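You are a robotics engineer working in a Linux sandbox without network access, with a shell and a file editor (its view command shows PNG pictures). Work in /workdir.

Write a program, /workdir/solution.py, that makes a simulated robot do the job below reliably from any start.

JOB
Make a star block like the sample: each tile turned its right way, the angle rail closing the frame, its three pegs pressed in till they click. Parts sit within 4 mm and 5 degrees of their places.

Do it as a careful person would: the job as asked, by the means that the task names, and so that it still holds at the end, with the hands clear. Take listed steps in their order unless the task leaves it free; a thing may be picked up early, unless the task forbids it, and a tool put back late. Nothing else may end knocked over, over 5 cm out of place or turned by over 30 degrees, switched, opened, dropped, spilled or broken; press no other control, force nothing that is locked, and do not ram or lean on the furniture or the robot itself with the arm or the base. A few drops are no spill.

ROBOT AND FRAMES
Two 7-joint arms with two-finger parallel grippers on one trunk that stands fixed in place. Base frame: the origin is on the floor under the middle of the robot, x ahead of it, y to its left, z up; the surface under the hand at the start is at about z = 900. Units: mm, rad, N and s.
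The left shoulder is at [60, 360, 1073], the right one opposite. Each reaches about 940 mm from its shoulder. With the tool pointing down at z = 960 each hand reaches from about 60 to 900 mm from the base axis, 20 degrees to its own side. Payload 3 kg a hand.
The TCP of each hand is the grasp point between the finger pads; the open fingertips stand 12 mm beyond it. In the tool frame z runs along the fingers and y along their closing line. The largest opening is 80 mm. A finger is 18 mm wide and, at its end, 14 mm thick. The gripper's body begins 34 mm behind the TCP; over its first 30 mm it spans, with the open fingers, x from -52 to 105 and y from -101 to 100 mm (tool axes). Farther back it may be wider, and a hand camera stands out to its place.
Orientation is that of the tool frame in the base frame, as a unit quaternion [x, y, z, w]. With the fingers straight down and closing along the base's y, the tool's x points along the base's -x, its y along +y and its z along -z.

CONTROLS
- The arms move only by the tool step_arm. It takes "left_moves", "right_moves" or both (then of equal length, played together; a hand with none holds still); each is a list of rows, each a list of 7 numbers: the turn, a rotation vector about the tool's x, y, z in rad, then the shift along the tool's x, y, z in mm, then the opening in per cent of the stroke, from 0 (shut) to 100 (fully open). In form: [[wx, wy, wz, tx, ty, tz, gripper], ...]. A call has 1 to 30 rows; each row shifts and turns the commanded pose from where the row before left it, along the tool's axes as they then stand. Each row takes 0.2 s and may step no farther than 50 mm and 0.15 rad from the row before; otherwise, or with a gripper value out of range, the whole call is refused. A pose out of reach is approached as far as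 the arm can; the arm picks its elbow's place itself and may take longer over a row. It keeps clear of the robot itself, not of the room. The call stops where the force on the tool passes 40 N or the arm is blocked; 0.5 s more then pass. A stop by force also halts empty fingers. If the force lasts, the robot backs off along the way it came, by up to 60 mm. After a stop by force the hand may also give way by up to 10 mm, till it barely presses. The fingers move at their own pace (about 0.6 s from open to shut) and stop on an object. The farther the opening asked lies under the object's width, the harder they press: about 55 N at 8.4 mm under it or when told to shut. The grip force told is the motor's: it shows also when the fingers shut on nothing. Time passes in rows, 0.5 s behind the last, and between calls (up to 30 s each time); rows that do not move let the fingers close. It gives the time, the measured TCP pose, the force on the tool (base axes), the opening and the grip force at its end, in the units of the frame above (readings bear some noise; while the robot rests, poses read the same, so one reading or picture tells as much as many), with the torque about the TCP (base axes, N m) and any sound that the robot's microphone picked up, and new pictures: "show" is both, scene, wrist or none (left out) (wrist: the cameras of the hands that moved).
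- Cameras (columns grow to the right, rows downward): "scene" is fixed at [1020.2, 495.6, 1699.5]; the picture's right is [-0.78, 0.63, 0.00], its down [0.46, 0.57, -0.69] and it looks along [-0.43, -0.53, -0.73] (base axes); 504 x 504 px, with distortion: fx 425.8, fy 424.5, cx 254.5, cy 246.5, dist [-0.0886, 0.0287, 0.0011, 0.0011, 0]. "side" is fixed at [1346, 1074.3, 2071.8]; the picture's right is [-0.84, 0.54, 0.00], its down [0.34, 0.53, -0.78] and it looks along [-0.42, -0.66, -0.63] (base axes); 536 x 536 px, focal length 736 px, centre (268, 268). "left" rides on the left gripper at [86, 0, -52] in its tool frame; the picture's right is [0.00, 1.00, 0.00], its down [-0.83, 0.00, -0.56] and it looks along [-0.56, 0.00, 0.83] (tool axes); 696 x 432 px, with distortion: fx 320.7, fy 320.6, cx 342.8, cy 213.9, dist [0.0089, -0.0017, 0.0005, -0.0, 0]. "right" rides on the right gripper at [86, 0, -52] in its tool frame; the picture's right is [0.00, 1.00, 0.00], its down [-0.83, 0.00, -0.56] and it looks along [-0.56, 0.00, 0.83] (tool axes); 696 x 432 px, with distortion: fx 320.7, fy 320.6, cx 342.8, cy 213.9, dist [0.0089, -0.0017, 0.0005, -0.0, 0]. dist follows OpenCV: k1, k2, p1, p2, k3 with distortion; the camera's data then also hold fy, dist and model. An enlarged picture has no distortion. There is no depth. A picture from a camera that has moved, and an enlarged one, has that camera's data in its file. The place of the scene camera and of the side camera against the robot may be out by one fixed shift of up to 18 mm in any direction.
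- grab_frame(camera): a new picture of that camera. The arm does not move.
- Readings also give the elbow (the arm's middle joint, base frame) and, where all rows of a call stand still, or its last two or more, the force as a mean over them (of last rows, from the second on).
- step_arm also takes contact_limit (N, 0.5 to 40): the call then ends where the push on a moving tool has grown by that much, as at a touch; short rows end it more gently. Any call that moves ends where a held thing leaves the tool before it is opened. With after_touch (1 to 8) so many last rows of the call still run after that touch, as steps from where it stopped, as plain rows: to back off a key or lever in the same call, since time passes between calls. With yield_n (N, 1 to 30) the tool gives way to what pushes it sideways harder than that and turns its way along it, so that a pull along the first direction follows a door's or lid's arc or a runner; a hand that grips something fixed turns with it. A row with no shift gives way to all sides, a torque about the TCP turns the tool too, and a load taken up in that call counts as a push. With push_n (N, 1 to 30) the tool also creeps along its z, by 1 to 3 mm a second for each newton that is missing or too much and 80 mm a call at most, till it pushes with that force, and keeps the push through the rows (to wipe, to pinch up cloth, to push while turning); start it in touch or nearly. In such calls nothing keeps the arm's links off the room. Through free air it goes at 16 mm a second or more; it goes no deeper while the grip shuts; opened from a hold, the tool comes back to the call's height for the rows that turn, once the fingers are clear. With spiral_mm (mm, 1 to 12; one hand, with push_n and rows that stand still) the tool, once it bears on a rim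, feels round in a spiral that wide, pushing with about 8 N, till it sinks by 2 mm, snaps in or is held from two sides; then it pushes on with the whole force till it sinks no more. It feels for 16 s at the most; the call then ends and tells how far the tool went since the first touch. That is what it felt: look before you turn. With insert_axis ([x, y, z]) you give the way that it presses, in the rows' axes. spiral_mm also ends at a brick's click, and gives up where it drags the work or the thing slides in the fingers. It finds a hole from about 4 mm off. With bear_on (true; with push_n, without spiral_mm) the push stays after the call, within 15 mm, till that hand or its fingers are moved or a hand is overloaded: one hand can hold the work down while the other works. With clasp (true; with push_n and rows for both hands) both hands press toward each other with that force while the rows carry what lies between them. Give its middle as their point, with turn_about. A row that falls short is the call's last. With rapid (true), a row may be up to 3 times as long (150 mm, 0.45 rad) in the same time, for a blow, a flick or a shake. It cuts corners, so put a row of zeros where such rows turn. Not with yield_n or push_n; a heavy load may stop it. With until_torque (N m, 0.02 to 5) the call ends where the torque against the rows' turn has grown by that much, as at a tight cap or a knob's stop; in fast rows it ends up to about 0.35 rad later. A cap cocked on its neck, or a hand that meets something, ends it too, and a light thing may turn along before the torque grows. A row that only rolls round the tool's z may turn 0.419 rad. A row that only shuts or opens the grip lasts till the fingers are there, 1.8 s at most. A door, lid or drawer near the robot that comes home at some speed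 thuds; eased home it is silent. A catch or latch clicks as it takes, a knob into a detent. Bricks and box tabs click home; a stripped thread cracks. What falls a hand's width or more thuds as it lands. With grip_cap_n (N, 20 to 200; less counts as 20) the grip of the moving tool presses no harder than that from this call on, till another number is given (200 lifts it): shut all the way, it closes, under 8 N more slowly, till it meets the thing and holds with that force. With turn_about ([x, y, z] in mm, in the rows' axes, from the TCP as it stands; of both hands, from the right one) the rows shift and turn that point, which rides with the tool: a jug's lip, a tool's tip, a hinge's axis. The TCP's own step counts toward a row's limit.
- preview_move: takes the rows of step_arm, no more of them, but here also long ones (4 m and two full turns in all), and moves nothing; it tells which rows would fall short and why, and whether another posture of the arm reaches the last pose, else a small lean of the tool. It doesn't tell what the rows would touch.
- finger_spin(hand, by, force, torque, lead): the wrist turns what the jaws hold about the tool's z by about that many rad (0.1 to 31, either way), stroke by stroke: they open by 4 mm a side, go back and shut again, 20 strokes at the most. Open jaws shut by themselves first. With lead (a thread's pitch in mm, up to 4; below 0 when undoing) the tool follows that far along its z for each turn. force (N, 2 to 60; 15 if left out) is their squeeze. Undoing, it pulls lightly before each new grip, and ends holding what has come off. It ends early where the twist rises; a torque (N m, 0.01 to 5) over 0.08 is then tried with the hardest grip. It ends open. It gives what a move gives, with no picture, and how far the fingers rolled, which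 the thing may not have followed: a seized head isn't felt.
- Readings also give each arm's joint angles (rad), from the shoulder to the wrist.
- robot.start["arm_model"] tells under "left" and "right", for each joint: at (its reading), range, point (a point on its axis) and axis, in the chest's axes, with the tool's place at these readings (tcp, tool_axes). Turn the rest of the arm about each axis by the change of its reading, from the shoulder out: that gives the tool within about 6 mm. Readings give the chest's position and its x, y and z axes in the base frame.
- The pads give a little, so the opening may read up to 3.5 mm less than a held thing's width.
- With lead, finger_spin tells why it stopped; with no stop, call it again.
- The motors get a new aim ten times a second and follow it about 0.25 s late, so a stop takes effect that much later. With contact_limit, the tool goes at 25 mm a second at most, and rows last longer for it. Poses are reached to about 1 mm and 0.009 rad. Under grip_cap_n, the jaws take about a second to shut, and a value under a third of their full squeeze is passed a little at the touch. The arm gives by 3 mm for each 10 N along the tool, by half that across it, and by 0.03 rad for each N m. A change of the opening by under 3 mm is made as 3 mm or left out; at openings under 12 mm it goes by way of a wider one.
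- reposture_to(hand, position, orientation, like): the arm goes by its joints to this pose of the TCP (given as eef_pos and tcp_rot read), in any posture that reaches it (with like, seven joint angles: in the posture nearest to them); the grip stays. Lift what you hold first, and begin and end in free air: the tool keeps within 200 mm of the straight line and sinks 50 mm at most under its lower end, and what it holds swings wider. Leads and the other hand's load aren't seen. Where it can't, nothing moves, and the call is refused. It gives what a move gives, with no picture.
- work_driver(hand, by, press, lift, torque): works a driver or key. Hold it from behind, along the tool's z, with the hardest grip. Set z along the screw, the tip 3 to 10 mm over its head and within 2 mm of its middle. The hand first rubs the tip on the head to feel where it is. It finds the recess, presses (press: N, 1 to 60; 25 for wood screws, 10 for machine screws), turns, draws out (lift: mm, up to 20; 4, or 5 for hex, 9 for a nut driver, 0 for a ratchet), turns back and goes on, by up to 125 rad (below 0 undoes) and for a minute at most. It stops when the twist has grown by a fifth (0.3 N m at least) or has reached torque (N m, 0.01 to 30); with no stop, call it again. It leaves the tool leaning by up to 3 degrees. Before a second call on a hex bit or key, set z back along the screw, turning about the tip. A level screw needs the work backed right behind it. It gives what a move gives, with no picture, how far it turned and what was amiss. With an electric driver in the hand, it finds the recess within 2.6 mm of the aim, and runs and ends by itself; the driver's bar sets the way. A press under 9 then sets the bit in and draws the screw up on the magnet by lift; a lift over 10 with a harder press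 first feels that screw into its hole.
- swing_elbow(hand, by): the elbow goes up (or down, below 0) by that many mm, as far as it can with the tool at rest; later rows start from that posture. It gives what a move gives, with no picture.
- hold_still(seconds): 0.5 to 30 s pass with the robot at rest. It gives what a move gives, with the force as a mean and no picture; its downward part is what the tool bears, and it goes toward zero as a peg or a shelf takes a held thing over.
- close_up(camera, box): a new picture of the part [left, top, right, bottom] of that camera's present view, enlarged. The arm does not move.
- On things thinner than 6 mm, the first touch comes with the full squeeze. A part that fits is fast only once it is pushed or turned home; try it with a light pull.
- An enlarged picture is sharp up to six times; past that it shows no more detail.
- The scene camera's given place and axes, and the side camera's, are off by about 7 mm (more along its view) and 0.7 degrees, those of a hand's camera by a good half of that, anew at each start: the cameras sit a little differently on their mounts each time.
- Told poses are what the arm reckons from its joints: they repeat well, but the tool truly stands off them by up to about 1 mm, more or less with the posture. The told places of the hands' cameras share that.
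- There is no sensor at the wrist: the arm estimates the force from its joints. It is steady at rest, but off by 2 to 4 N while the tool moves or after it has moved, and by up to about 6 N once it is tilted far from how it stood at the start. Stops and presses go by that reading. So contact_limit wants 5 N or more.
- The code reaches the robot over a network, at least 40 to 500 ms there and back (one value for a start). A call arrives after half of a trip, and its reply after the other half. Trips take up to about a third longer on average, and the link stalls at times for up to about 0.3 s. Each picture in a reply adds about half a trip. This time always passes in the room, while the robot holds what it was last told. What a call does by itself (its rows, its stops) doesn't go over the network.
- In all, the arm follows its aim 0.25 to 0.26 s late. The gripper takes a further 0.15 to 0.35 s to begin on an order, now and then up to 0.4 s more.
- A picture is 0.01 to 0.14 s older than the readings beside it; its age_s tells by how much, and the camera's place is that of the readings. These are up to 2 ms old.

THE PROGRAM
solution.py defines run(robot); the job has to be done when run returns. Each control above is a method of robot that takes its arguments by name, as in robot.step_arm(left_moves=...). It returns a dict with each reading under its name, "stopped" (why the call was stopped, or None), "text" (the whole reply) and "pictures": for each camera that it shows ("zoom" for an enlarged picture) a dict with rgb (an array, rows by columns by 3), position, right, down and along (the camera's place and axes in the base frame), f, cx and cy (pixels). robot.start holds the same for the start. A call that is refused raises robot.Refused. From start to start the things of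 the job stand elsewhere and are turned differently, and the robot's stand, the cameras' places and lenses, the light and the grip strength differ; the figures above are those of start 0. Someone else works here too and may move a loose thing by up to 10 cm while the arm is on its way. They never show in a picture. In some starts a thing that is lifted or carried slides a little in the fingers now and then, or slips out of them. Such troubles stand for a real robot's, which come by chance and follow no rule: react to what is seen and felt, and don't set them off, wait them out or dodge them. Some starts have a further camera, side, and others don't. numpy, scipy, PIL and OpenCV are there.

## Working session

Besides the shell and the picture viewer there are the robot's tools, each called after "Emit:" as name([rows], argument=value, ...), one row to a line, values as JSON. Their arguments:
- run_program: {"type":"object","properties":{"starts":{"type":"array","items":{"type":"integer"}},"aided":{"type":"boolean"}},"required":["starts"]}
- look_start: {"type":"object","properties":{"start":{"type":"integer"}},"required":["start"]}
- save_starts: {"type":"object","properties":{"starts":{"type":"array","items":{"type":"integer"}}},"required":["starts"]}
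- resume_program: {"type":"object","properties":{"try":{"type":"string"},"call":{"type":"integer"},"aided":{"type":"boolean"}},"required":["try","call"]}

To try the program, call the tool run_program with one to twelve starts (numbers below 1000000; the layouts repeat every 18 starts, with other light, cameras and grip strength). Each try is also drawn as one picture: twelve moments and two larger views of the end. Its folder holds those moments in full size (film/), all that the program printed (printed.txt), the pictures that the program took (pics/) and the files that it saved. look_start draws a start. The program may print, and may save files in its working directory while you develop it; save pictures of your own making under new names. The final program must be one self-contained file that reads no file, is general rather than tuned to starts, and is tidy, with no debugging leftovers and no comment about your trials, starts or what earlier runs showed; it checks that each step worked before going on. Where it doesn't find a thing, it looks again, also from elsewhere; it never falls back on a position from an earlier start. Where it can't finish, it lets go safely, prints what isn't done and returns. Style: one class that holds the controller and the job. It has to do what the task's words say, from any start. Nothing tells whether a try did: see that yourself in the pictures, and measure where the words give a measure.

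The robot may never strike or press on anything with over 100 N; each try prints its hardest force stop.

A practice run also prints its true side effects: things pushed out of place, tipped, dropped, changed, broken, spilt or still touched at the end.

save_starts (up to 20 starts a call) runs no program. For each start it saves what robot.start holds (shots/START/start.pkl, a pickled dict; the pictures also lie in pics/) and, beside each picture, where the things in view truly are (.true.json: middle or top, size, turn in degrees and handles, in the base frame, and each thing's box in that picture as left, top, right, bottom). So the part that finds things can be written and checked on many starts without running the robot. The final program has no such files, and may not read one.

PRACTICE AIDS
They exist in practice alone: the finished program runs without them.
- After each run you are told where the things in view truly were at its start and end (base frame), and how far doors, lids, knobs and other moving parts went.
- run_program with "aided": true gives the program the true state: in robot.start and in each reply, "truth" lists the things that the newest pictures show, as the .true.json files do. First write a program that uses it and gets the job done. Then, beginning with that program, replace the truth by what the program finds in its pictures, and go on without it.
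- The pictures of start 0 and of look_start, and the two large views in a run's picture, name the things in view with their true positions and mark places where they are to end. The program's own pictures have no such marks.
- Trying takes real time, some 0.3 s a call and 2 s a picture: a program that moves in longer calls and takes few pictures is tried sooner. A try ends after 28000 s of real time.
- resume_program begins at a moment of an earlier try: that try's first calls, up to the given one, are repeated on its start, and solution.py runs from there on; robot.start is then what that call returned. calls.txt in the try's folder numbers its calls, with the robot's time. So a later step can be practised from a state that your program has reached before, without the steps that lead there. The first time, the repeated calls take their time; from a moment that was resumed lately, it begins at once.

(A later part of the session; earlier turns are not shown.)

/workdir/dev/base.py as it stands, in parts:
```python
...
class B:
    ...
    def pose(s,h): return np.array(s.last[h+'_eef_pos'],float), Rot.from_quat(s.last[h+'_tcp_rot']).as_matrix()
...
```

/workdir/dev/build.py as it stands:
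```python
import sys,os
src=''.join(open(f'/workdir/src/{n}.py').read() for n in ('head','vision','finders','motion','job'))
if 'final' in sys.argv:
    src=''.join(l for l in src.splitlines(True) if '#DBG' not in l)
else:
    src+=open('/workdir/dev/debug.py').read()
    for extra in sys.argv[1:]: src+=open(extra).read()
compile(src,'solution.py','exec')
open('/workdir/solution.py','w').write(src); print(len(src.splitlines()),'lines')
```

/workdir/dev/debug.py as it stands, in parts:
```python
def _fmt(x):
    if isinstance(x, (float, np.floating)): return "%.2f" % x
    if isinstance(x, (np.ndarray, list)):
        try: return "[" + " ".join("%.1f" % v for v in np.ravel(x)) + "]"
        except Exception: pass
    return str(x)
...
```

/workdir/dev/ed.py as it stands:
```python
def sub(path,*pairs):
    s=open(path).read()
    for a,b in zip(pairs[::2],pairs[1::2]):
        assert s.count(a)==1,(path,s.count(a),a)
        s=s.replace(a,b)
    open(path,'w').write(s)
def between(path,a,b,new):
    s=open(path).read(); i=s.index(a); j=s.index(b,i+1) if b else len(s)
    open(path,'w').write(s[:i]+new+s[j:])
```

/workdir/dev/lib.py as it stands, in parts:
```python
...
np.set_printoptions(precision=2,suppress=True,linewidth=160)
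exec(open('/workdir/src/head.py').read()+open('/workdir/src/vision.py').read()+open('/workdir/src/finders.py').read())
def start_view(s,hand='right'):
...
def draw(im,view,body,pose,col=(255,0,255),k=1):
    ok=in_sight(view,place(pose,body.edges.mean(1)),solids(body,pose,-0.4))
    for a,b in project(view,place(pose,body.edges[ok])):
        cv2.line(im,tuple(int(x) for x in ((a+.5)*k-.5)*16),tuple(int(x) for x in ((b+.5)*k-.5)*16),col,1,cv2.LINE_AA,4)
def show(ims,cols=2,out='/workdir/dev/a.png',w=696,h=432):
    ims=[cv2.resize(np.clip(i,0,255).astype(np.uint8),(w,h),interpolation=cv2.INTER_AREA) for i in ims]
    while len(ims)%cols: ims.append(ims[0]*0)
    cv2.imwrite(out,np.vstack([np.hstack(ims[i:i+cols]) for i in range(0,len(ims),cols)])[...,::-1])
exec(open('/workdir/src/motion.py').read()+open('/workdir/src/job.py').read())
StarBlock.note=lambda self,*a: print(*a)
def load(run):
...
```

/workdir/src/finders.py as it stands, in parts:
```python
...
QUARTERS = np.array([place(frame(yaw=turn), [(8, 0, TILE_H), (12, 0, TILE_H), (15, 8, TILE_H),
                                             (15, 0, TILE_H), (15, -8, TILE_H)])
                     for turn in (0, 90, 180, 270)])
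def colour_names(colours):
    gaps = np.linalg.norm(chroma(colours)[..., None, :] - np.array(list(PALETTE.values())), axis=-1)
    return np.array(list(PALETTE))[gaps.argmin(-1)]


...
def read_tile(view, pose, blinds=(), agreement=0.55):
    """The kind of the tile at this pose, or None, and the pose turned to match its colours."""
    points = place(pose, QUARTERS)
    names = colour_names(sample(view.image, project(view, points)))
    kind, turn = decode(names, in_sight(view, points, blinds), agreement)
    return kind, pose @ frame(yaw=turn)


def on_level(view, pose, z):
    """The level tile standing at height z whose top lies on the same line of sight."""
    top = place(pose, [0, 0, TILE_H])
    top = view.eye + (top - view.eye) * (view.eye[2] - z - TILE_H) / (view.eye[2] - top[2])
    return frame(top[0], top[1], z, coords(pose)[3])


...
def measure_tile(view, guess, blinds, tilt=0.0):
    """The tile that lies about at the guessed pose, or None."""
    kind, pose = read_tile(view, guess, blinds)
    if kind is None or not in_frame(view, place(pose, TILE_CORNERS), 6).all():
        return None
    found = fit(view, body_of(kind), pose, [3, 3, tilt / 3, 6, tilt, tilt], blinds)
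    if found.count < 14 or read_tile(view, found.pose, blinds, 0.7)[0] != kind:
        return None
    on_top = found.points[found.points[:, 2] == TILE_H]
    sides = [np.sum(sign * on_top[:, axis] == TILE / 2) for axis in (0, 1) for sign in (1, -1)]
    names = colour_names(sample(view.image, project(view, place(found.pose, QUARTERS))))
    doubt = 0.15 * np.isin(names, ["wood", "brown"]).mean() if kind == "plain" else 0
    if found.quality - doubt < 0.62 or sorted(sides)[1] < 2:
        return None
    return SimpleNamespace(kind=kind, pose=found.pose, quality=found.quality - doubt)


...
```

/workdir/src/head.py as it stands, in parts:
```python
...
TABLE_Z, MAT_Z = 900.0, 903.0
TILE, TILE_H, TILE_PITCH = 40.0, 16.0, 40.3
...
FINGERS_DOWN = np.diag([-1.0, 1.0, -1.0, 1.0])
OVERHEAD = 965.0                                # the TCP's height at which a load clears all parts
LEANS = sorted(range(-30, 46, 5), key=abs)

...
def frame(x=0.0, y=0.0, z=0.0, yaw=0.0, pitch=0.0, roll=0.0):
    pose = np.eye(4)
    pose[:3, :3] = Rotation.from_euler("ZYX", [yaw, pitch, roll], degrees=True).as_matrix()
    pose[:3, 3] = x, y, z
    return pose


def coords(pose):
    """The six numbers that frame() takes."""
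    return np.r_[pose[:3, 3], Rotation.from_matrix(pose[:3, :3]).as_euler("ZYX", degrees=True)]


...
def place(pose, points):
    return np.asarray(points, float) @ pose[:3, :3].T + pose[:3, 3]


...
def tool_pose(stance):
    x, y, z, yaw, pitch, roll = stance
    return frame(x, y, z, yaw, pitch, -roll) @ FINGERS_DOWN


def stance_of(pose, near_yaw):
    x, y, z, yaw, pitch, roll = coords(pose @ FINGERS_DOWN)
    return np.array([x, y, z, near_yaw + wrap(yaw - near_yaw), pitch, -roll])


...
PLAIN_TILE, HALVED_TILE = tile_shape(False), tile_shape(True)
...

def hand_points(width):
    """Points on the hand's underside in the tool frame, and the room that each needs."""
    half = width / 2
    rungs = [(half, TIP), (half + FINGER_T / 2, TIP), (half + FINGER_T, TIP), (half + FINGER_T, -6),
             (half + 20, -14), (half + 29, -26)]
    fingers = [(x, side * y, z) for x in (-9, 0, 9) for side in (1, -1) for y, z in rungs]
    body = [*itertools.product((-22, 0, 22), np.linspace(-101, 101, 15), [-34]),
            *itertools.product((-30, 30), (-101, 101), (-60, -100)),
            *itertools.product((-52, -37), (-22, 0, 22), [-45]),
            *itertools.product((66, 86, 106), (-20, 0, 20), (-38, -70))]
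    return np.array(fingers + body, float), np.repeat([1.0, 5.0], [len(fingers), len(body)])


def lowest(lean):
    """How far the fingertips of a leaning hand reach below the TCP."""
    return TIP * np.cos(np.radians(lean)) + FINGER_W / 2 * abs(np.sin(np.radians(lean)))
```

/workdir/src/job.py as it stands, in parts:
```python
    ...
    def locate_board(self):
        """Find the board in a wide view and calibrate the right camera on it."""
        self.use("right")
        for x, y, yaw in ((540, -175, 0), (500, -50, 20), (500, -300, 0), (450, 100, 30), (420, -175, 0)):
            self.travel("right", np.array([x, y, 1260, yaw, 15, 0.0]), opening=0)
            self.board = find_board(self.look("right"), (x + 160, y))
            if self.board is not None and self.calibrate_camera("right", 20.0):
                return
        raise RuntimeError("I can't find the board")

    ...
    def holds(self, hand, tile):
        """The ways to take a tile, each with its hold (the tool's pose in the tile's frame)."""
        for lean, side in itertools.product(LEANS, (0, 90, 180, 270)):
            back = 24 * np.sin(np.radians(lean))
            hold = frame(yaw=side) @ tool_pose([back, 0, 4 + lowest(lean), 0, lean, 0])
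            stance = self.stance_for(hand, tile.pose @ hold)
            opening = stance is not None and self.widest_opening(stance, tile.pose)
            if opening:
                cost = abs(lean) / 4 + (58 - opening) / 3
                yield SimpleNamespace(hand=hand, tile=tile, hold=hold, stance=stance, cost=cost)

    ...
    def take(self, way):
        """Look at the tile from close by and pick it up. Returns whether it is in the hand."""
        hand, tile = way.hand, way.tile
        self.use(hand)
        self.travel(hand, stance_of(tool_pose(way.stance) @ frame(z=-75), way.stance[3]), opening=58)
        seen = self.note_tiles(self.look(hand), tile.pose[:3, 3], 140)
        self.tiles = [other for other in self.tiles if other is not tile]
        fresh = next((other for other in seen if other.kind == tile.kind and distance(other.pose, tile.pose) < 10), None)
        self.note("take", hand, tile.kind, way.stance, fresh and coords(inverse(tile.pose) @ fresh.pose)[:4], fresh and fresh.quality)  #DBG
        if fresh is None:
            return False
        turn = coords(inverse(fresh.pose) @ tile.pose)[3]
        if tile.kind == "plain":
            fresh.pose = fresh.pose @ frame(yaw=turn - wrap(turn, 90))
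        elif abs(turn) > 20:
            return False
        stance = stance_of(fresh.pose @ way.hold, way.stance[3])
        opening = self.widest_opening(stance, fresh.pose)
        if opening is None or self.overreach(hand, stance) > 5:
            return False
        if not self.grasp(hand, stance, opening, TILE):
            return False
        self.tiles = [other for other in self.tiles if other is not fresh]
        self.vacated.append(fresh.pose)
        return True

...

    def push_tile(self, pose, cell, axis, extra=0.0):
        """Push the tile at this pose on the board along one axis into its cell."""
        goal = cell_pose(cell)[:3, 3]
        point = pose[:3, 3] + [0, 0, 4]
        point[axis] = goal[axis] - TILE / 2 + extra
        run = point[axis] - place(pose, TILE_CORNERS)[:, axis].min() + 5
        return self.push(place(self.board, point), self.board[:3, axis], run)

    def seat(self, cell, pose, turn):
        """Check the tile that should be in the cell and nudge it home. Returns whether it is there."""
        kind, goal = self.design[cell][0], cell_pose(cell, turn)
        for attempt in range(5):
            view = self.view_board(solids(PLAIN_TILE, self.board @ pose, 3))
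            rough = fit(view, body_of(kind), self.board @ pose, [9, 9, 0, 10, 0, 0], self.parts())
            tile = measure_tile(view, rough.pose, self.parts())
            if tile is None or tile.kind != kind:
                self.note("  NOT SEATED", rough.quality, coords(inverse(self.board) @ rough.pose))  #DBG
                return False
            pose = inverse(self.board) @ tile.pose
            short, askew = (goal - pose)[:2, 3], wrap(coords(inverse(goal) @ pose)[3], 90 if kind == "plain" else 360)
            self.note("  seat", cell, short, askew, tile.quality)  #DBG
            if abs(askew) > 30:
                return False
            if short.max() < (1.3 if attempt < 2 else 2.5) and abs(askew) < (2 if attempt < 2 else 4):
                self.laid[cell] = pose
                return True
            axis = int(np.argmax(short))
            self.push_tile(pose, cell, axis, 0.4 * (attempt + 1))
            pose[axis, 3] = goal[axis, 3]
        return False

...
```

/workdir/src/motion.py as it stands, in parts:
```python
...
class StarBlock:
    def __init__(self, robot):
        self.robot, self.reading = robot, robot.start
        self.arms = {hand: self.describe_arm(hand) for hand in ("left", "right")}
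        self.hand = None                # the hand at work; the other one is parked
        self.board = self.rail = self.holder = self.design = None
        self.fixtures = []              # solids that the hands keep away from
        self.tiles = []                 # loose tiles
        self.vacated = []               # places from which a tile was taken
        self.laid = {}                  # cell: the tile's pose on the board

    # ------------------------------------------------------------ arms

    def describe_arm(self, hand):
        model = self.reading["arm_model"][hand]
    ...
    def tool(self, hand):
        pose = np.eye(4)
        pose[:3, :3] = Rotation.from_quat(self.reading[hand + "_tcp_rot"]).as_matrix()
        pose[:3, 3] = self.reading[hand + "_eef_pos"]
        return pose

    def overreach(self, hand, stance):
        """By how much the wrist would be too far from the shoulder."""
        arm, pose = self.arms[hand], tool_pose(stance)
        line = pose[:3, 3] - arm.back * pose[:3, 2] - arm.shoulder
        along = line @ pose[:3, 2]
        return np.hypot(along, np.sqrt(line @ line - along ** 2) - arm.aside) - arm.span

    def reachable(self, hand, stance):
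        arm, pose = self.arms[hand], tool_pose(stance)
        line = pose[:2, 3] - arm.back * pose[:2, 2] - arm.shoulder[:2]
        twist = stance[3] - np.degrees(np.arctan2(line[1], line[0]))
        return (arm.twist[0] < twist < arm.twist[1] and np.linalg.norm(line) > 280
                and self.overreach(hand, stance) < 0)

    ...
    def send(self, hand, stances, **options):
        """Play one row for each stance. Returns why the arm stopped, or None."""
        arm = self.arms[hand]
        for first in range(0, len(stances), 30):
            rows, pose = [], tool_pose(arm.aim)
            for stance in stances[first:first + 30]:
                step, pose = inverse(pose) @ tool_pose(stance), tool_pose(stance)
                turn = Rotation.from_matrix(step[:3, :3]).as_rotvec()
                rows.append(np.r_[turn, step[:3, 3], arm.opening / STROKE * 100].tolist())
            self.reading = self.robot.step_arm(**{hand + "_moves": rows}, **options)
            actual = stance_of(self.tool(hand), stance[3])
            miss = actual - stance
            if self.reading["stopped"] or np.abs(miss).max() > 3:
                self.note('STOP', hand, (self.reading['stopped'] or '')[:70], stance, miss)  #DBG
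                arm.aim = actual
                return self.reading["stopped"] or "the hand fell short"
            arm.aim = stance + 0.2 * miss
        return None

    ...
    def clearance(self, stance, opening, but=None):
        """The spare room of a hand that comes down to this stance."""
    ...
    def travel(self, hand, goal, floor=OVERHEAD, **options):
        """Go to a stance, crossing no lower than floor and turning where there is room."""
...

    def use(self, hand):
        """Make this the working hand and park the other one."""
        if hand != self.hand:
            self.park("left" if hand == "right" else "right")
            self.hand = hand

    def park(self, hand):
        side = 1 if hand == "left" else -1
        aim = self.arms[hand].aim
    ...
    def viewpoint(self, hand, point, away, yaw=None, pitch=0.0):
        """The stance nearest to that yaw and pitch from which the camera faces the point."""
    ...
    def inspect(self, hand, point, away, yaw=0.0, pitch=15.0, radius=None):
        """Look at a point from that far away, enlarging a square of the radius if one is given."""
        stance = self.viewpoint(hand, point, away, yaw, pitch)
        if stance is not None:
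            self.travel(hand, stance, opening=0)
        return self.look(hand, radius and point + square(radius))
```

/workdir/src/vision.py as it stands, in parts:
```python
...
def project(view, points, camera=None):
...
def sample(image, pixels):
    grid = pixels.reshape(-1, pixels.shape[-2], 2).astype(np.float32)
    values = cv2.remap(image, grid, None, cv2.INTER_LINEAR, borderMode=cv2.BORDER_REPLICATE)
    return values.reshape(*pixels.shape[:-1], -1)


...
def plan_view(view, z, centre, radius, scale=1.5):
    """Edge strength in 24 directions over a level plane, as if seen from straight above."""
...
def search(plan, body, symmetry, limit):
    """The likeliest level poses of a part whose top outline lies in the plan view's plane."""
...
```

```bash
cd /workdir && grep -n "c20[0-9] \|c21[0-2] " runs/009_start1/log.txt; cat > solution.py <<'EOF'
import numpy as np
from scipy.spatial.transform import Rotation
def run(robot):
    r=robot.start
    print(r['right_joint angles'], r['right_elbow'], r['right_eef_pos'], r['right_tcp_rot'])
    r=robot.swing_elbow(hand='right',by=100)
    print(r['text'])
    r=robot.reposture_to(hand='right',position=r['right_eef_pos'],orientation=r['right_tcp_rot'],like=[0.3,0.3,0,1.6,0,1.4,0.3])
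    print(r['text'])
EOF
```

```text
82:  388 p44 c202 board 0.88 [-0.2 0.2 0.0]
83:  388 p44 c202   seat (1, 3) [1.1 1.5] -0.44 0.89
84:  393 p44 c205   push [684.6 -218.1 933.3 -0.7 0.0 0.0] False [0.2 0.2 -0.5 -0.1 -0.1 0.1] [-0.2 0.5 -0.4]
85:  397 p45 c208 board 0.88 [-0.1 0.1 -0.0]
86:  397 p45 c208   seat (1, 3) [1.0 -0.7] -0.68 0.97
87:  399 p45 c209 STOP right  [470.1 196.7 991.3 104.6 0.0 0.0] [144.6 -218.2 63.0 -70.5 13.5 0.1]
88:  399 p46 c210 take right blue [470.1 196.7 916.3 104.6 0.0 0.0] None None
89:  401 p46 c211 STOP right  [768.6 52.5 993.7 4.0 -15.0 -0.0] [-147.8 -73.2 59.0 28.5 27.4 -0.4]
90:  401 p47 c212 take right blue [787.9 53.9 921.2 4.0 -15.0 -0.0] [0.3 -0.9 0.0 -0.4] 1.09
```

Emit:
resume_program(try="009_start1", call=207)

```text
start 1: the program ran to its end; ended at 403 s after 2 calls; force stops 0; side effects: none; picture: runs/010_start1/film.png
truly, at the start (base frame, mm): tile board middle [665.0, -125.0, 917.0], turned -90.0 degrees; plain tile middle [465.0, -372.0, 908.0], turned -88.0 degrees; triangle tile middle [459.0, -56.0, 908.0], turned 96.0 degrees; triangle tile middle [794.0, 55.0, 911.0], turned 4.0 degrees; plain tile middle [482.0, 70.0, 908.0], turned 174.0 degrees; triangle tile middle [794.0, -346.0, 911.0], turned -90.0 degrees; triangle tile middle [646.0, 55.0, 911.0], turned 2.0 degrees; triangle tile middle [720.0, 55.0, 911.0], turned 91.0 degrees; triangle tile middle [486.0, 12.0, 908.0], turned -90.0 degrees; triangle tile middle [466.0, -127.0, 908.0], turned 0.0 degrees; triangle tile middle [572.0, -346.0, 911.0], turned -178.0 degrees; triangle tile middle [471.0, -305.0, 908.0], turned -83.0 degrees; triangle tile middle [468.0, 195.0, 908.0], turned -165.0 degrees; plain tile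 middle [646.0, -346.0, 911.0], turned 175.0 degrees; triangle tile middle [457.0, -195.0, 908.0], turned 172.0 degrees; triangle tile middle [720.0, -346.0, 911.0], turned -180.0 degrees
truly, at the end (base frame, mm): tile board middle [666.0, -125.0, 917.0], turned -90.0 degrees; plain tile middle [726.0, -185.0, 925.0], turned -91.0 degrees; triangle tile middle [727.0, -105.0, 925.0], turned 89.0 degrees; triangle tile middle [794.0, 55.0, 911.0], turned 4.0 degrees; plain tile middle [482.0, 70.0, 908.0], turned 174.0 degrees; triangle tile middle [794.0, -346.0, 911.0], turned -90.0 degrees; triangle tile middle [646.0, 55.0, 911.0], turned 2.0 degrees; triangle tile middle [720.0, 55.0, 911.0], turned 91.0 degrees; triangle tile middle [686.0, -64.0, 925.0], turned -90.0 degrees; triangle tile middle [686.0, -184.0, 925.0], turned -1.0 degrees; triangle tile middle [686.0, -144.0, 925.0], turned 179.0 degrees; triangle tile middle [686.0, -104.0, 925.0], turned -91.0 degrees; triangle tile middle [468.0, 195.0, 908.0], turned -165.0 degrees; plain tile middle [646.0, -346.0, 911.0], turned 175.0 degrees; triangle tile middle [726.0, -145.0, 925.0], turned 179.0 degrees; triangle tile middle [720.0, -346.0, 911.0], turned -180.0 degrees
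[2.843, -1.162, -1.604, 0.97, -0.962, 2.032, 0.777] [362.1, -367.3, 1195.9] [683.4, -125.3, 1085.1] [-0.002, 0.985, 0.001, -0.174]
time_s: 398.1
left_eef_pos: [329.7, 519.4, 1250.2]
left_tcp_rot: [0.0, 1.0, 0.001, 0.002]
left_ft_force: [-0.3, 0.3, 0.3]
left_ft_torque: [-0.04, 0.16, -0.13]
left_width: 0.0
left_grip_force: 39.6
left_joint angles: [-0.262, -0.77, -0.171, 2.285, -0.12, 1.614, -0.391]
left_elbow: [-100.0, 331.9, 1355.9]
right_eef_pos: [683.3, -125.2, 1085.1]
right_tcp_rot: [-0.003, 0.985, 0.0, -0.174]
right_ft_force: [-0.4, 0.9, -0.3]
right_ft_torque: [-0.04, 0.03, 0.27]
right_width: 0.0
right_grip_force: 35.3
right_joint angles: [2.85, -1.07, -1.758, 0.983, -0.82, 1.969, 0.735]
right_elbow: [355.9, -363.9, 1211.1]
right hand out of reach, approached as far as the arm can: row 1
chest position: [-0.1, 0.1, 1072.9]
chest axes: [[1.0, 0.0, 0.0], [0.0, 1.0, 0.0], [0.0, 0.0, 1.0]]
time_s: 403.3
left_eef_pos: [329.7, 519.4, 1250.2]
left_tcp_rot: [0.0, 1.0, 0.001, 0.002]
left_ft_force: [-0.1, 3.8, 0.4]
left_ft_torque: [-0.41, 0.04, 0.0]
left_width: 0.0
left_grip_force: 40.3
left_joint angles: [-0.262, -0.77, -0.171, 2.285, -0.12, 1.614, -0.391]
left_elbow: [-100.1, 332.2, 1357.0]
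right_eef_pos: [683.5, -125.2, 1085.2]
right_tcp_rot: [-0.004, 0.985, -0.001, -0.174]
right_ft_force: [0.3, 1.0, 0.7]
right_ft_torque: [-0.1, 0.1, 0.36]
right_width: 0.0
right_grip_force: 35.6
right_joint angles: [0.29, 0.66, 0.056, 1.031, 0.079, 1.782, 0.335]
right_elbow: [307.2, -281.8, 1272.0]
chest position: [-0.2, -0.0, 1072.9]
chest axes: [[1.0, 0.0, 0.0001], [0.0, 1.0, 0.0001], [-0.0001, -0.0001, 1.0]]
```

```bash
cd /workdir; tail -22 runs/009_start0/log.txt; cat > dev/t16.py <<'EOF'
exec(open('/workdir/dev/lib.py').read())
g=load('009_start0'); v,j=g(g.n-1)
print(len(j.laid), coords(j.board))
for t in j.tiles: print(t.kind, coords(t.pose)[:4], t.quality)
for t in j.tiles:
    if t.kind=='blue':
        for h in ('right','left'):
            ways=list(j.holds(h,t)); print(h,[ (w.stance[3:5].round().tolist(), round(w.cost,1)) for w in ways])
print([coords(p)[:2] for p in j.vacated])
EOF
python3 dev/t16.py
```

```text
  483 p61 c301   seat (2, 3) [-0.5 0.1] -0.05 0.97
  486 p62 c303 take right plain [556.5 -441.1 916.3 -60.6 0.0 0.0] [-0.1 0.0 0.0 -0.5] 1.15
  490 p62 c306   grasp 58 False 39.00 48.80
  493 p62 c308 STOP right stopped in row 7 (right hand): the held thing left the tool; the comma [705.8 -132.7 963.3 -0.1 0.0 0.0] [-72.3 -150.6 1.1 -29.7 0.2 0.1]
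  493 p62 c308 SLIP 30.00 [633.5 -283.3 964.4 -29.8 0.2 0.1]
  497 p63 c310 take right plain [745.3 -397.3 919.3 -94.7 0.0 0.0] [-0.0 -0.5 0.0 -0.3] 1.06
  501 p63 c313   grasp 58 False 39.00 48.60
  507 p64 c316   hold 1.00 21 [-1.1 -0.1 0.1 0.0 0.3 0.0]
  510 p64 c318   down False [-0.5 0.3 -0.1 0.3 0.0 0.3] [-0.4 -0.6 0.6]
  517 p64 c323   push [705.8 -147.7 933.3 -0.1 0.0 0.0] False [-0.1 -0.1 -0.8 0.3 0.0 0.2] [-0.9 -0.6 -1.0]
  521 p65 c326 board 0.99 [-0.5 -0.9 -0.0]
  521 p65 c326   seat (3, 0) [2.0 -0.1] -0.01 1.00
  527 p65 c329   push [672.1 -114.3 933.3 89.8 0.0 0.0] False [-0.4 -0.3 0.4 -0.2 0.1 -0.2] [-0.2 0.7 -0.8]
  532 p66 c332 board 0.99 [-0.0 0.3 0.0]
  532 p66 c332   seat (3, 0) [0.8 0.2] -0.34 1.00
  534 p67 c334 survey -60 -150 4 2 True True
  538 p68 c336 survey -90 190 4 2 True True
  541 p69 c338 survey -190 380 4 2 True True
  544 p70 c340 survey 30 130 4 2 True True
  547 p71 c342 survey 30 -190 5 3 True True
  551 p72 c344 survey -200 -150 5 3 True True
  554 p73 c346 survey -200 130 5 3 True True
13 [ 765.18 -175.67  903.     -0.16    0.      0.  ]
plain [ 800.05 -502.48  900.     22.44] 0.6833333333333333
plain [ 933.99 -470.68  900.     -6.25] 0.6431034482758621
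blue [895.04   3.53 903.     3.93] 1.0372727272727273
plain [ 883.14 -397.01  903.     88.76] 0.8611111111111112
plain [ 601.88 -349.63  900.     46.81] 1.03
right []
left []
[array([672.46,   4.22]), array([ 563.18, -108.32]), array([580.84, 106.12]), array([574.45,  37.4 ]), array([581.94, -25.96]), array([ 550.46, -293.61]), array([ 671.75, -397.23]), array([ 563.66, -175.09]), array([ 584.6 , -240.95]), array([746.53,   4.24]), array([821.26,   3.64]), array([ 819.66, -397.34]), array([ 556.41, -441.15]), array([ 745.78, -397.37])]
```

```bash
cd /workdir && cat > dev/t16.py <<'EOF'
exec(open('/workdir/dev/lib.py').read())
g=load('009_start0'); v,j=g(g.n-1)
t=[t for t in j.tiles if t.kind=='blue'][0]
print(j.arms['right'].span, j.arms['right'].twist, j.arms['left'].twist)
for h in ('right','left'):
  for side in (0,90,180,270):
    for lean in (-40,-35,-30,30,35,40,45,50,55):
        back = 24 * np.sin(np.radians(lean))
        hold = frame(yaw=side) @ tool_pose([back, 0, 4 + lowest(lean), 0, lean, 0])
        st=stance_of(t.pose@hold,np.mean(j.arms[h].twist))
        o=j.overreach(h,st)
        if o<25: print(h,side,lean,st,round(o,1),j.reachable(h,st),round(j.clearance(st,48,t.pose),1))
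ims=[]
for k in (67,70,71):
    v,j=g(k); im=v.image.copy().clip(0,255).astype(np.uint8)
    ims.append(im)
show(ims)
EOF
python3 dev/t16.py
```

```text
712.3237366618064 (np.float64(-104.9998963019012), np.float64(195.00010676105092)) (np.float64(-195.00010676105092), np.float64(104.9998963019012))
right 0 -40 [879.65   2.47 922.21   3.93 -40.    -0.  ] -9.5 True -20.8
right 0 -35 [881.31   2.59 922.24   3.93 -35.    -0.  ] 0.7 False -11.4
right 0 -30 [883.07   2.71 922.15   3.93 -30.    -0.  ] 12.6 False -1.9
right 180 30 [883.07   2.71 922.15 183.93  30.    -0.  ] 12.6 False 2.6
right 180 35 [881.31   2.59 922.24 183.93  35.    -0.  ] 0.7 False -0.5
right 180 40 [879.65   2.47 922.21 183.93  40.    -0.  ] -9.5 True -3.5
right 180 45 [878.11   2.37 922.06 183.93  45.    -0.  ] -17.9 True -5.9
right 180 50 [876.7    2.27 921.8  183.93  50.    -0.  ] -24.5 True -9.2
right 180 55 [875.43   2.18 921.43 183.93  55.    -0.  ] -29.3 True -12.5
left 0 -40 [879.65   2.47 922.21   3.93 -40.    -0.  ] -6.3 True -20.8
left 0 -35 [881.31   2.59 922.24   3.93 -35.    -0.  ] 3.7 False -11.4
left 0 -30 [883.07   2.71 922.15   3.93 -30.    -0.  ] 15.1 False -1.9
left 180 30 [ 883.07    2.71  922.15 -176.07   30.     -0.  ] 15.1 False 2.6
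left 180 35 [ 881.31    2.59  922.24 -176.07   35.     -0.  ] 3.7 False -0.5
left 180 40 [ 879.65    2.47  922.21 -176.07   40.     -0.  ] -6.3 True -3.5
left 180 45 [ 878.11    2.37  922.06 -176.07   45.     -0.  ] -14.6 True -5.9
left 180 50 [ 876.7     2.27  921.8  -176.07   50.     -0.  ] -21.4 True -9.2
left 180 55 [ 875.43    2.18  921.43 -176.07   55.     -0.  ] -26.7 True -12.5
```

View /workdir/dev/a.png

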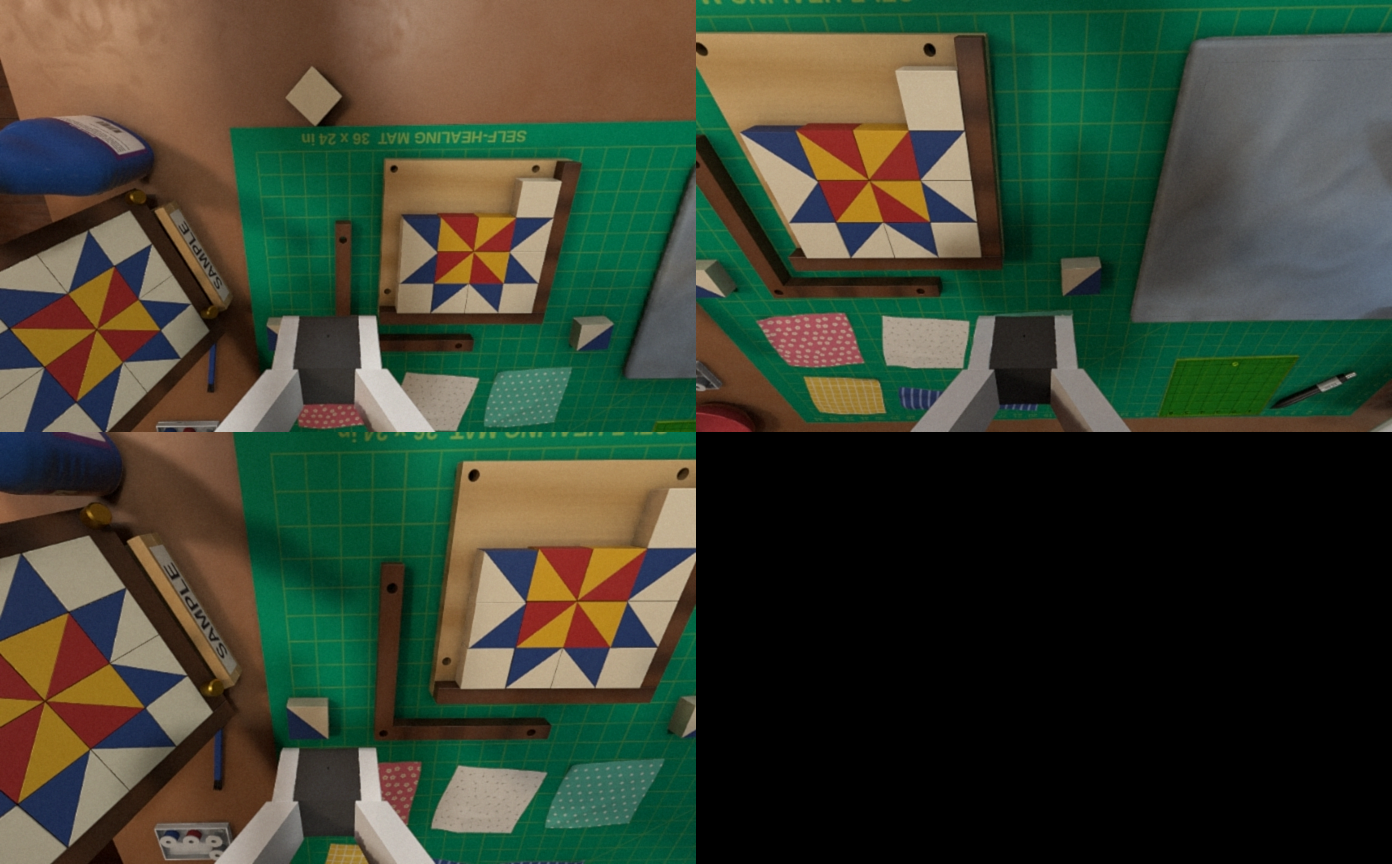

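```bash
cd /workdir && cat > dev/t16.py <<'EOF'
exec(open('/workdir/dev/lib.py').read())
g=load('009_start0'); v,j=g(71)
c=np.array([894,-396,903.])
plan = plan_view(v, (TABLE_Z + MAT_Z) / 2 + TILE_H, place(j.board,[30,-190,0]), 340)
gs=search(plan, PLAIN_TILE, 90, 400)
for i,q in enumerate(gs):
    if np.linalg.norm(q[:2,3]-c[:2])<25:
        q=on_level(v,q,903); t=measure_tile(v,q,[])
        print(i,coords(q)[:4],read_tile(v,q)[0], t and (t.kind,coords(t.pose)[:4],t.quality))
t=measure_tile(v,frame(*c),[]); print(t and (t.kind,coords(t.pose)[:4],t.quality))
pts=place(frame(*c),QUARTERS); col=sample(v.image,project(v,pts)); print(col.round(), colour_names(col))
k=8
im=cv2.resize(v.image.clip(0,255).astype(np.uint8),None,fx=k,fy=k,interpolation=cv2.INTER_CUBIC)
draw(im,v,HALVED_TILE,frame(*c),k=k); draw(im,v,PLAIN_TILE,frame(883.14,-397,903,88.76),(0,255,255),k=k)
p=(project(v,c+[0,0,10])*k).astype(int)
cv2.imwrite('dev/a.png',im[p[1]-300:p[1]+300,p[0]-300:p[0]+300,::-1])
EOF
python3 dev/t16.py
```

```text
11 [ 881.07 -396.56  903.     82.5 ] plain ('plain', array([ 883.14, -397.01,  903.  ,   88.76]), np.float64(0.8611111111111112))
201 [ 887.04 -384.63  903.     30.  ] plain None
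232 [ 913.89 -405.51  903.     60.  ] None None
237 [ 906.43 -399.54  903.     75.  ] blue None
250 [ 906.43 -411.48  903.     52.5 ] None None
('blue', array([ 893.21, -397.37,  903.  ,  -90.57]), np.float64(1.0))
[[[ 23.  31.  51.]
  [ 26.  35.  54.]
  [ 26.  34.  55.]
  [ 24.  30.  50.]
  [ 26.  35.  56.]]

 [[140. 118.  88.]
  [141. 118.  89.]
  [146. 125.  95.]
  [141. 118.  89.]
  [136. 114.  85.]]

 [[140. 118.  89.]
  [140. 116.  89.]
  [142. 119.  90.]
  [139. 118.  88.]
  [142. 118.  90.]]

 [[ 25.  31.  54.]
  [ 28.  36.  57.]
  [ 25.  34.  56.]
  [ 26.  33.  55.]
  [ 26.  34.  56.]]] [['blue' 'blue' 'blue' 'blue' 'blue']
 ['cream' 'cream' 'cream' 'cream' 'cream']
 ['cream' 'cream' 'cream' 'cream' 'cream']
 ['blue' 'blue' 'blue' 'blue' 'blue']]
```

View /workdir/dev/a.png

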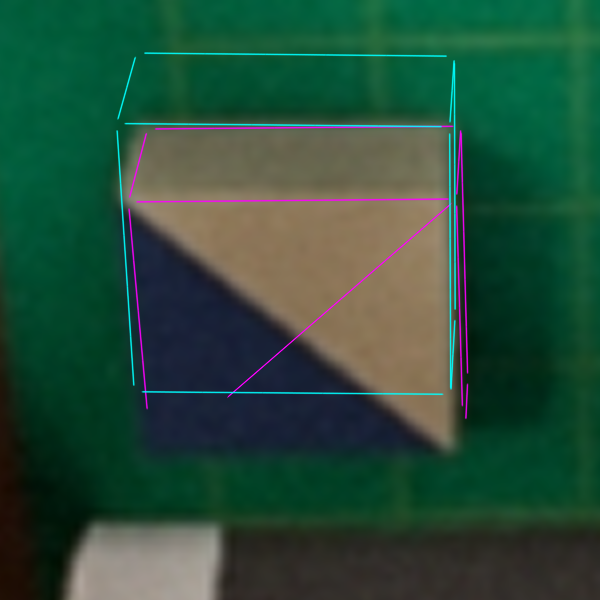

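```bash
cd /workdir && cat > dev/e1.py <<'EOF'
exec(open('/workdir/dev/ed.py').read())
sub('src/head.py',"LEANS = sorted(range(-30, 46, 5), key=abs)","LEANS = sorted([*range(-30, 31, 5), 33, 36, 39, 42], key=abs)",
    "np.repeat([1.0, 5.0]","np.repeat([1.0, 3.5]","\n\n\n\ndef hand_points","\n\n\ndef hand_points")
sub('src/finders.py','''    doubt = 0.15 * np.isin(names, ["wood", "brown"]).mean() if kind == "plain" else 0
''','''    doubt = 0.0
    if kind == "plain":
        doubt = 0.15 * np.isin(names, ["wood", "brown"]).mean() + 3 * np.isin(names, ["blue", "red"]).mean()
''')
sub('src/motion.py','''    def use(self, hand):''','''    def unwind(self, hand):
        """Many moves wind the shoulder's joints up toward their limits: set them back in free air."""
        joints = self.reading[hand + "_joint angles"]
        if max(abs(joints[0] - POSTURE[0]), abs(joints[2])) > 1.3:
            self.note("unwind", hand, joints)  #DBG
            rest = np.array([620, 150 if hand == "left" else -150, 1160, 0, 0, 0.0])
            self.travel(hand, rest, floor=1080)
            turn = Rotation.from_matrix(tool_pose(rest)[:3, :3]).as_quat().tolist()
            self.reading = self.robot.reposture_to(hand=hand, position=rest[:3].tolist(), orientation=turn,
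                                                   like=POSTURE)
            self.arms[hand].aim = stance_of(self.tool(hand), 0.0)

    def use(self, hand):''',
'''            self.hand = hand

''','''            self.hand = hand
        self.unwind(hand)

''',
'''            actual = stance_of(self.tool(hand), stance[3])
''','''            actual = stance_of(self.tool(hand), stance[3])
            print(hand[0], self.robot.ncall, _fmt(actual), self.reading[hand + "_joint angles"], file=open("joints.txt", "a"))  #DBG
''',
'''        stance = self.viewpoint(hand, point, away, yaw, pitch)
''','''        self.use(hand)
        stance = self.viewpoint(hand, point, away, yaw, pitch)
''')
sub('src/head.py',"OVERHEAD = 965.0 ","POSTURE = [0.3, 0.3, 0.0, 1.5, 0.0, 1.7, 0.3]   # joint angles with the elbow up\nOVERHEAD = 965.0 ")
sub('src/job.py','''        for lean, side in itertools.product(LEANS, (0, 90, 180, 270)):
            back = 24 * np.sin(np.radians(lean))
            hold = frame(yaw=side) @ tool_pose([back, 0, 4 + lowest(lean), 0, lean, 0])
''','''        for lean, side, height in itertools.product(LEANS, (0, 90, 180, 270), (4.0, 6.5)):
            back = 24 * np.sin(np.radians(lean))
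            hold = frame(yaw=side) @ tool_pose([back, 0, height + lowest(lean), 0, lean, 0])
''',"cost = abs(lean) / 4 + (58 - opening) / 3","cost = abs(lean) / 4 + (58 - opening) / 3 + 2 * (height - 4)",
'''        self.use("right")
        self.tiles = []
        for x, y, away, yaw in ((-60, -150, 370, 0), (-90, 190, 370, 20), (-190, 380, 330, 30), (30, 130, 300, 0),
                                (30, -190, 300, 0), (-200, -150, 300, 0), (-200, 130, 300, 0)):
            point = place(self.board, [x, y, 0])
            view = self.inspect("right", point, away, yaw)
''','''        self.tiles = []
        spots = ((-60, -150, 370, 0), (-90, 190, 370, 20), (-190, 380, 330, 30), (100, 160, 300, 0),
                 (100, -200, 300, 0), (-200, -150, 300, 0), (-200, 130, 300, 0))
        for turn, (x, y, away, yaw) in itertools.product((0, 50), spots):
            point = place(self.board, [x, y, 0])
            view = self.inspect("right", point, away - turn, yaw + turn)
''',
"def push_tile(self, pose, cell, axis, extra=0.0):","def push_tile(self, pose, cell, axis, extra=0.5):",
"self.push_tile(pose, cell, axis, 0.4 * (attempt + 1))","self.push_tile(pose, cell, axis, 0.4 * (attempt + 2))",
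'''        self.travel(hand, stance_of(tool_pose(way.stance) @ frame(z=-75), way.stance[3]), opening=58)
''','''        if self.travel(hand, stance_of(tool_pose(way.stance) @ frame(z=-75), way.stance[3]), opening=58):
            return False
''')
EOF
python3 dev/e1.py && python3 dev/build.py && python3 dev/t10.py 2>&1 | tail -5
```

```text
1301 lines
[0.65 0.73 0.82 0.89 0.94] 522
[[-3.01 -1.51 -0.23  1.    2.37]
 [-2.62 -1.62 -0.19  1.12  2.03]
 [ 0.    0.    0.    0.    0.  ]
 [-1.19 -0.75 -0.13  0.47  1.1 ]]
```

Emit:
run_program(starts=[0,1,5,12])

```text
start 0: the program ran to its end; ended at 549 s after 337 calls; force stops 0; side effects: none; picture: runs/011_start0/film.png
truly, at the start (base frame, mm): tile board middle [765.0, -175.0, 917.0], turned -90.0 degrees; plain tile middle [557.0, -441.0, 908.0], turned -61.0 degrees; triangle tile middle [562.0, -108.0, 908.0], turned 87.0 degrees; triangle tile middle [894.0, 5.0, 911.0], turned 4.0 degrees; plain tile middle [574.0, 38.0, 908.0], turned 177.0 degrees; triangle tile middle [894.0, -396.0, 911.0], turned -90.0 degrees; triangle tile middle [746.0, 5.0, 911.0], turned 2.0 degrees; triangle tile middle [820.0, 5.0, 911.0], turned 91.0 degrees; triangle tile middle [581.0, -25.0, 908.0], turned -71.0 degrees; triangle tile middle [564.0, -174.0, 908.0], turned 15.0 degrees; triangle tile middle [672.0, -396.0, 911.0], turned -178.0 degrees; triangle tile middle [569.0, -341.0, 908.0], turned -99.0 degrees; triangle tile middle [580.0, 107.0, 908.0], turned -174.0 degrees; plain tile middle [746.0, -396.0, 911.0], turned 175.0 degrees; triangle tile middle [584.0, -240.0, 908.0], turned -167.0 degrees; triangle tile middle [820.0, -396.0, 911.0], turned -180.0 degrees
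truly, at the end (base frame, mm): tile board middle [765.0, -175.0, 917.0], turned -90.0 degrees; plain tile middle [706.0, -114.0, 925.0], turned 0.0 degrees; triangle tile middle [826.0, -154.0, 925.0], turned 90.0 degrees; triangle tile middle [705.0, -154.0, 925.0], turned 0.0 degrees; plain tile middle [826.0, -235.0, 925.0], turned -180.0 degrees; triangle tile middle [894.0, -396.0, 911.0], turned -90.0 degrees; triangle tile middle [746.0, -154.0, 925.0], turned 0.0 degrees; triangle tile middle [746.0, -195.0, 925.0], turned 90.0 degrees; triangle tile middle [786.0, -114.0, 925.0], turned -90.0 degrees; triangle tile middle [786.0, -234.0, 925.0], turned 0.0 degrees; triangle tile middle [786.0, -194.0, 925.0], turned 180.0 degrees; triangle tile middle [786.0, -154.0, 925.0], turned -90.0 degrees; triangle tile middle [746.0, -114.0, 925.0], turned -180.0 degrees; plain tile middle [746.0, -396.0, 911.0], turned 175.0 degrees; triangle tile middle [746.0, -235.0, 925.0], turned 90.0 degrees; triangle tile middle [826.0, -194.0, 925.0], turned -180.0 degrees
Not done: I can't get a blue tile into row 4, column 3
cpu 32

start 1: the program ran to its end; ended at 680 s after 365 calls; force stops 0; side effects: none; picture: runs/011_start1/film.png
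truly, at the start (base frame, mm): tile board middle [665.0, -125.0, 917.0], turned -90.0 degrees; plain tile middle [465.0, -372.0, 908.0], turned -88.0 degrees; triangle tile middle [459.0, -56.0, 908.0], turned 96.0 degrees; triangle tile middle [794.0, 55.0, 911.0], turned 4.0 degrees; plain tile middle [482.0, 70.0, 908.0], turned 174.0 degrees; triangle tile middle [794.0, -346.0, 911.0], turned -90.0 degrees; triangle tile middle [646.0, 55.0, 911.0], turned 2.0 degrees; triangle tile middle [720.0, 55.0, 911.0], turned 91.0 degrees; triangle tile middle [486.0, 12.0, 908.0], turned -90.0 degrees; triangle tile middle [466.0, -127.0, 908.0], turned 0.0 degrees; triangle tile middle [572.0, -346.0, 911.0], turned -178.0 degrees; triangle tile middle [471.0, -305.0, 908.0], turned -83.0 degrees; triangle tile middle [468.0, 195.0, 908.0], turned -165.0 degrees; plain tile middle [646.0, -346.0, 911.0], turned 175.0 degrees; triangle tile middle [457.0, -195.0, 908.0], turned 172.0 degrees; triangle tile middle [720.0, -346.0, 911.0], turned -180.0 degrees
truly, at the end (base frame, mm): tile board middle [665.0, -125.0, 917.0], turned -90.0 degrees; plain tile middle [726.0, -184.0, 925.0], turned -90.0 degrees; triangle tile middle [726.0, -104.0, 925.0], turned 90.0 degrees; triangle tile middle [605.0, -144.0, 925.0], turned -90.0 degrees; plain tile middle [605.0, -64.0, 925.0], turned 180.0 degrees; triangle tile middle [646.0, -185.0, 925.0], turned 89.0 degrees; triangle tile middle [646.0, -104.0, 925.0], turned 0.0 degrees; triangle tile middle [646.0, -144.0, 925.0], turned 91.0 degrees; triangle tile middle [686.0, -64.0, 925.0], turned -90.0 degrees; triangle tile middle [686.0, -185.0, 925.0], turned -1.0 degrees; triangle tile middle [686.0, -144.0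, 925.0], turned 180.0 degrees; triangle tile middle [686.0, -104.0, 925.0], turned -90.0 degrees; triangle tile middle [646.0, -64.0, 925.0], turned 180.0 degrees; plain tile middle [606.0, -184.0, 925.0], turned -91.0 degrees; triangle tile middle [726.0, -144.0, 925.0], turned 180.0 degrees; triangle tile middle [605.0, -104.0, 925.0], turned 0.0 degrees
Not done: I can't get hold of the rail
cpu 31

start 5: the program ran to its end; ended at 576 s after 334 calls; force stops 0; side effects: none; picture: runs/011_start5/film.png
truly, at the start (base frame, mm): tile board middle [765.0, -75.0, 917.0], turned -90.0 degrees; plain tile middle [559.0, -350.0, 908.0], turned -116.0 degrees; triangle tile middle [559.0, 0.0, 908.0], turned 90.0 degrees; triangle tile middle [894.0, 105.0, 911.0], turned 4.0 degrees; plain tile middle [567.0, 136.0, 908.0], turned -39.0 degrees; triangle tile middle [894.0, -296.0, 911.0], turned -90.0 degrees; triangle tile middle [746.0, 105.0, 911.0], turned 2.0 degrees; triangle tile middle [820.0, 105.0, 911.0], turned 91.0 degrees; triangle tile middle [579.0, 64.0, 908.0], turned -89.0 degrees; triangle tile middle [558.0, -73.0, 908.0], turned -7.0 degrees; triangle tile middle [672.0, -296.0, 911.0], turned -178.0 degrees; triangle tile middle [553.0, -268.0, 908.0], turned -79.0 degrees; triangle tile middle [567.0, 203.0, 908.0], turned 180.0 degrees; plain tile middle [746.0, -296.0, 911.0], turned 175.0 degrees; triangle tile middle [566.0, -147.0, 908.0], turned 174.0 degrees; triangle tile middle [820.0, -296.0, 911.0], turned -180.0 degrees
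truly, at the end (base frame, mm): tile board middle [765.0, -75.0, 917.0], turned -90.0 degrees; plain tile middle [826.0, -134.0, 925.0], turned -90.0 degrees; triangle tile middle [826.0, -54.0, 925.0], turned 90.0 degrees; triangle tile middle [705.0, -55.0, 925.0], turned 0.0 degrees; plain tile middle [705.0, -14.0, 925.0], turned 1.0 degrees; triangle tile middle [894.0, -296.0, 911.0], turned -90.0 degrees; triangle tile middle [745.0, -54.0, 925.0], turned 0.0 degrees; triangle tile middle [746.0, -94.0, 925.0], turned 90.0 degrees; triangle tile middle [786.0, -14.0, 925.0], turned -90.0 degrees; triangle tile middle [786.0, -135.0, 925.0], turned 0.0 degrees; triangle tile middle [786.0, -94.0, 925.0], turned -180.0 degrees; triangle tile middle [786.0, -54.0, 925.0], turned -90.0 degrees; triangle tile middle [826.0, -94.0, 925.0], turned 180.0 degrees; plain tile middle [746.0, -296.0, 911.0], turned 175.0 degrees; triangle tile middle [745.0, -14.0, 925.0], turned -180.0 degrees; triangle tile middle [746.0, -135.0, 925.0], turned 90.0 degrees
Not done: I can't get a blue tile into row 4, column 3
cpu 30

start 12: the program ran to its end; ended at 166 s after 79 calls; force stops 0; side effects: sb tile0 is still touched; picture: runs/011_start12/film.png
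truly, at the start (base frame, mm): tile board middle [715.0, -275.0, 917.0], turned -90.0 degrees; plain tile middle [519.0, -535.0, 908.0], turned -72.0 degrees; triangle tile middle [508.0, -233.0, 908.0], turned 87.0 degrees; triangle tile middle [844.0, -95.0, 911.0], turned 4.0 degrees; plain tile middle [533.0, -71.0, 908.0], turned 177.0 degrees; triangle tile middle [844.0, -496.0, 911.0], turned -90.0 degrees; triangle tile middle [696.0, -95.0, 911.0], turned 2.0 degrees; triangle tile middle [770.0, -95.0, 911.0], turned 91.0 degrees; triangle tile middle [522.0, -143.0, 908.0], turned -111.0 degrees; triangle tile middle [533.0, -293.0, 908.0], turned -5.0 degrees; triangle tile middle [622.0, -496.0, 911.0], turned -178.0 degrees; triangle tile middle [507.0, -458.0, 908.0], turned -102.0 degrees; triangle tile middle [524.0, 42.0, 908.0], turned 179.0 degrees; plain tile middle [696.0, -496.0, 911.0], turned 175.0 degrees; triangle tile middle [510.0, -381.0, 908.0], turned -176.0 degrees; triangle tile middle [770.0, -496.0, 911.0], turned -180.0 degrees
truly, at the end (base frame, mm): tile board middle [715.0, -275.0, 917.0], turned -90.0 degrees; plain tile middle [328.0, -519.0, 1241.0], turned 0.0 degrees; triangle tile middle [508.0, -233.0, 908.0], turned 87.0 degrees; triangle tile middle [844.0, -95.0, 911.0], turned 4.0 degrees; plain tile middle [533.0, -71.0, 908.0], turned 177.0 degrees; triangle tile middle [844.0, -496.0, 911.0], turned -90.0 degrees; triangle tile middle [696.0, -95.0, 911.0], turned 2.0 degrees; triangle tile middle [770.0, -95.0, 911.0], turned 91.0 degrees; triangle tile middle [522.0, -143.0, 908.0], turned -111.0 degrees; triangle tile middle [533.0, -293.0, 908.0], turned -5.0 degrees; triangle tile middle [622.0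, -496.0, 911.0], turned -178.0 degrees; triangle tile middle [507.0, -458.0, 908.0], turned -102.0 degrees; triangle tile middle [524.0, 42.0, 908.0], turned 179.0 degrees; plain tile middle [696.0, -496.0, 911.0], turned 175.0 degrees; triangle tile middle [510.0, -381.0, 908.0], turned -176.0 degrees; triangle tile middle [770.0, -496.0, 911.0], turned -180.0 degrees
Not done: a tile won't go down
cpu 16
```

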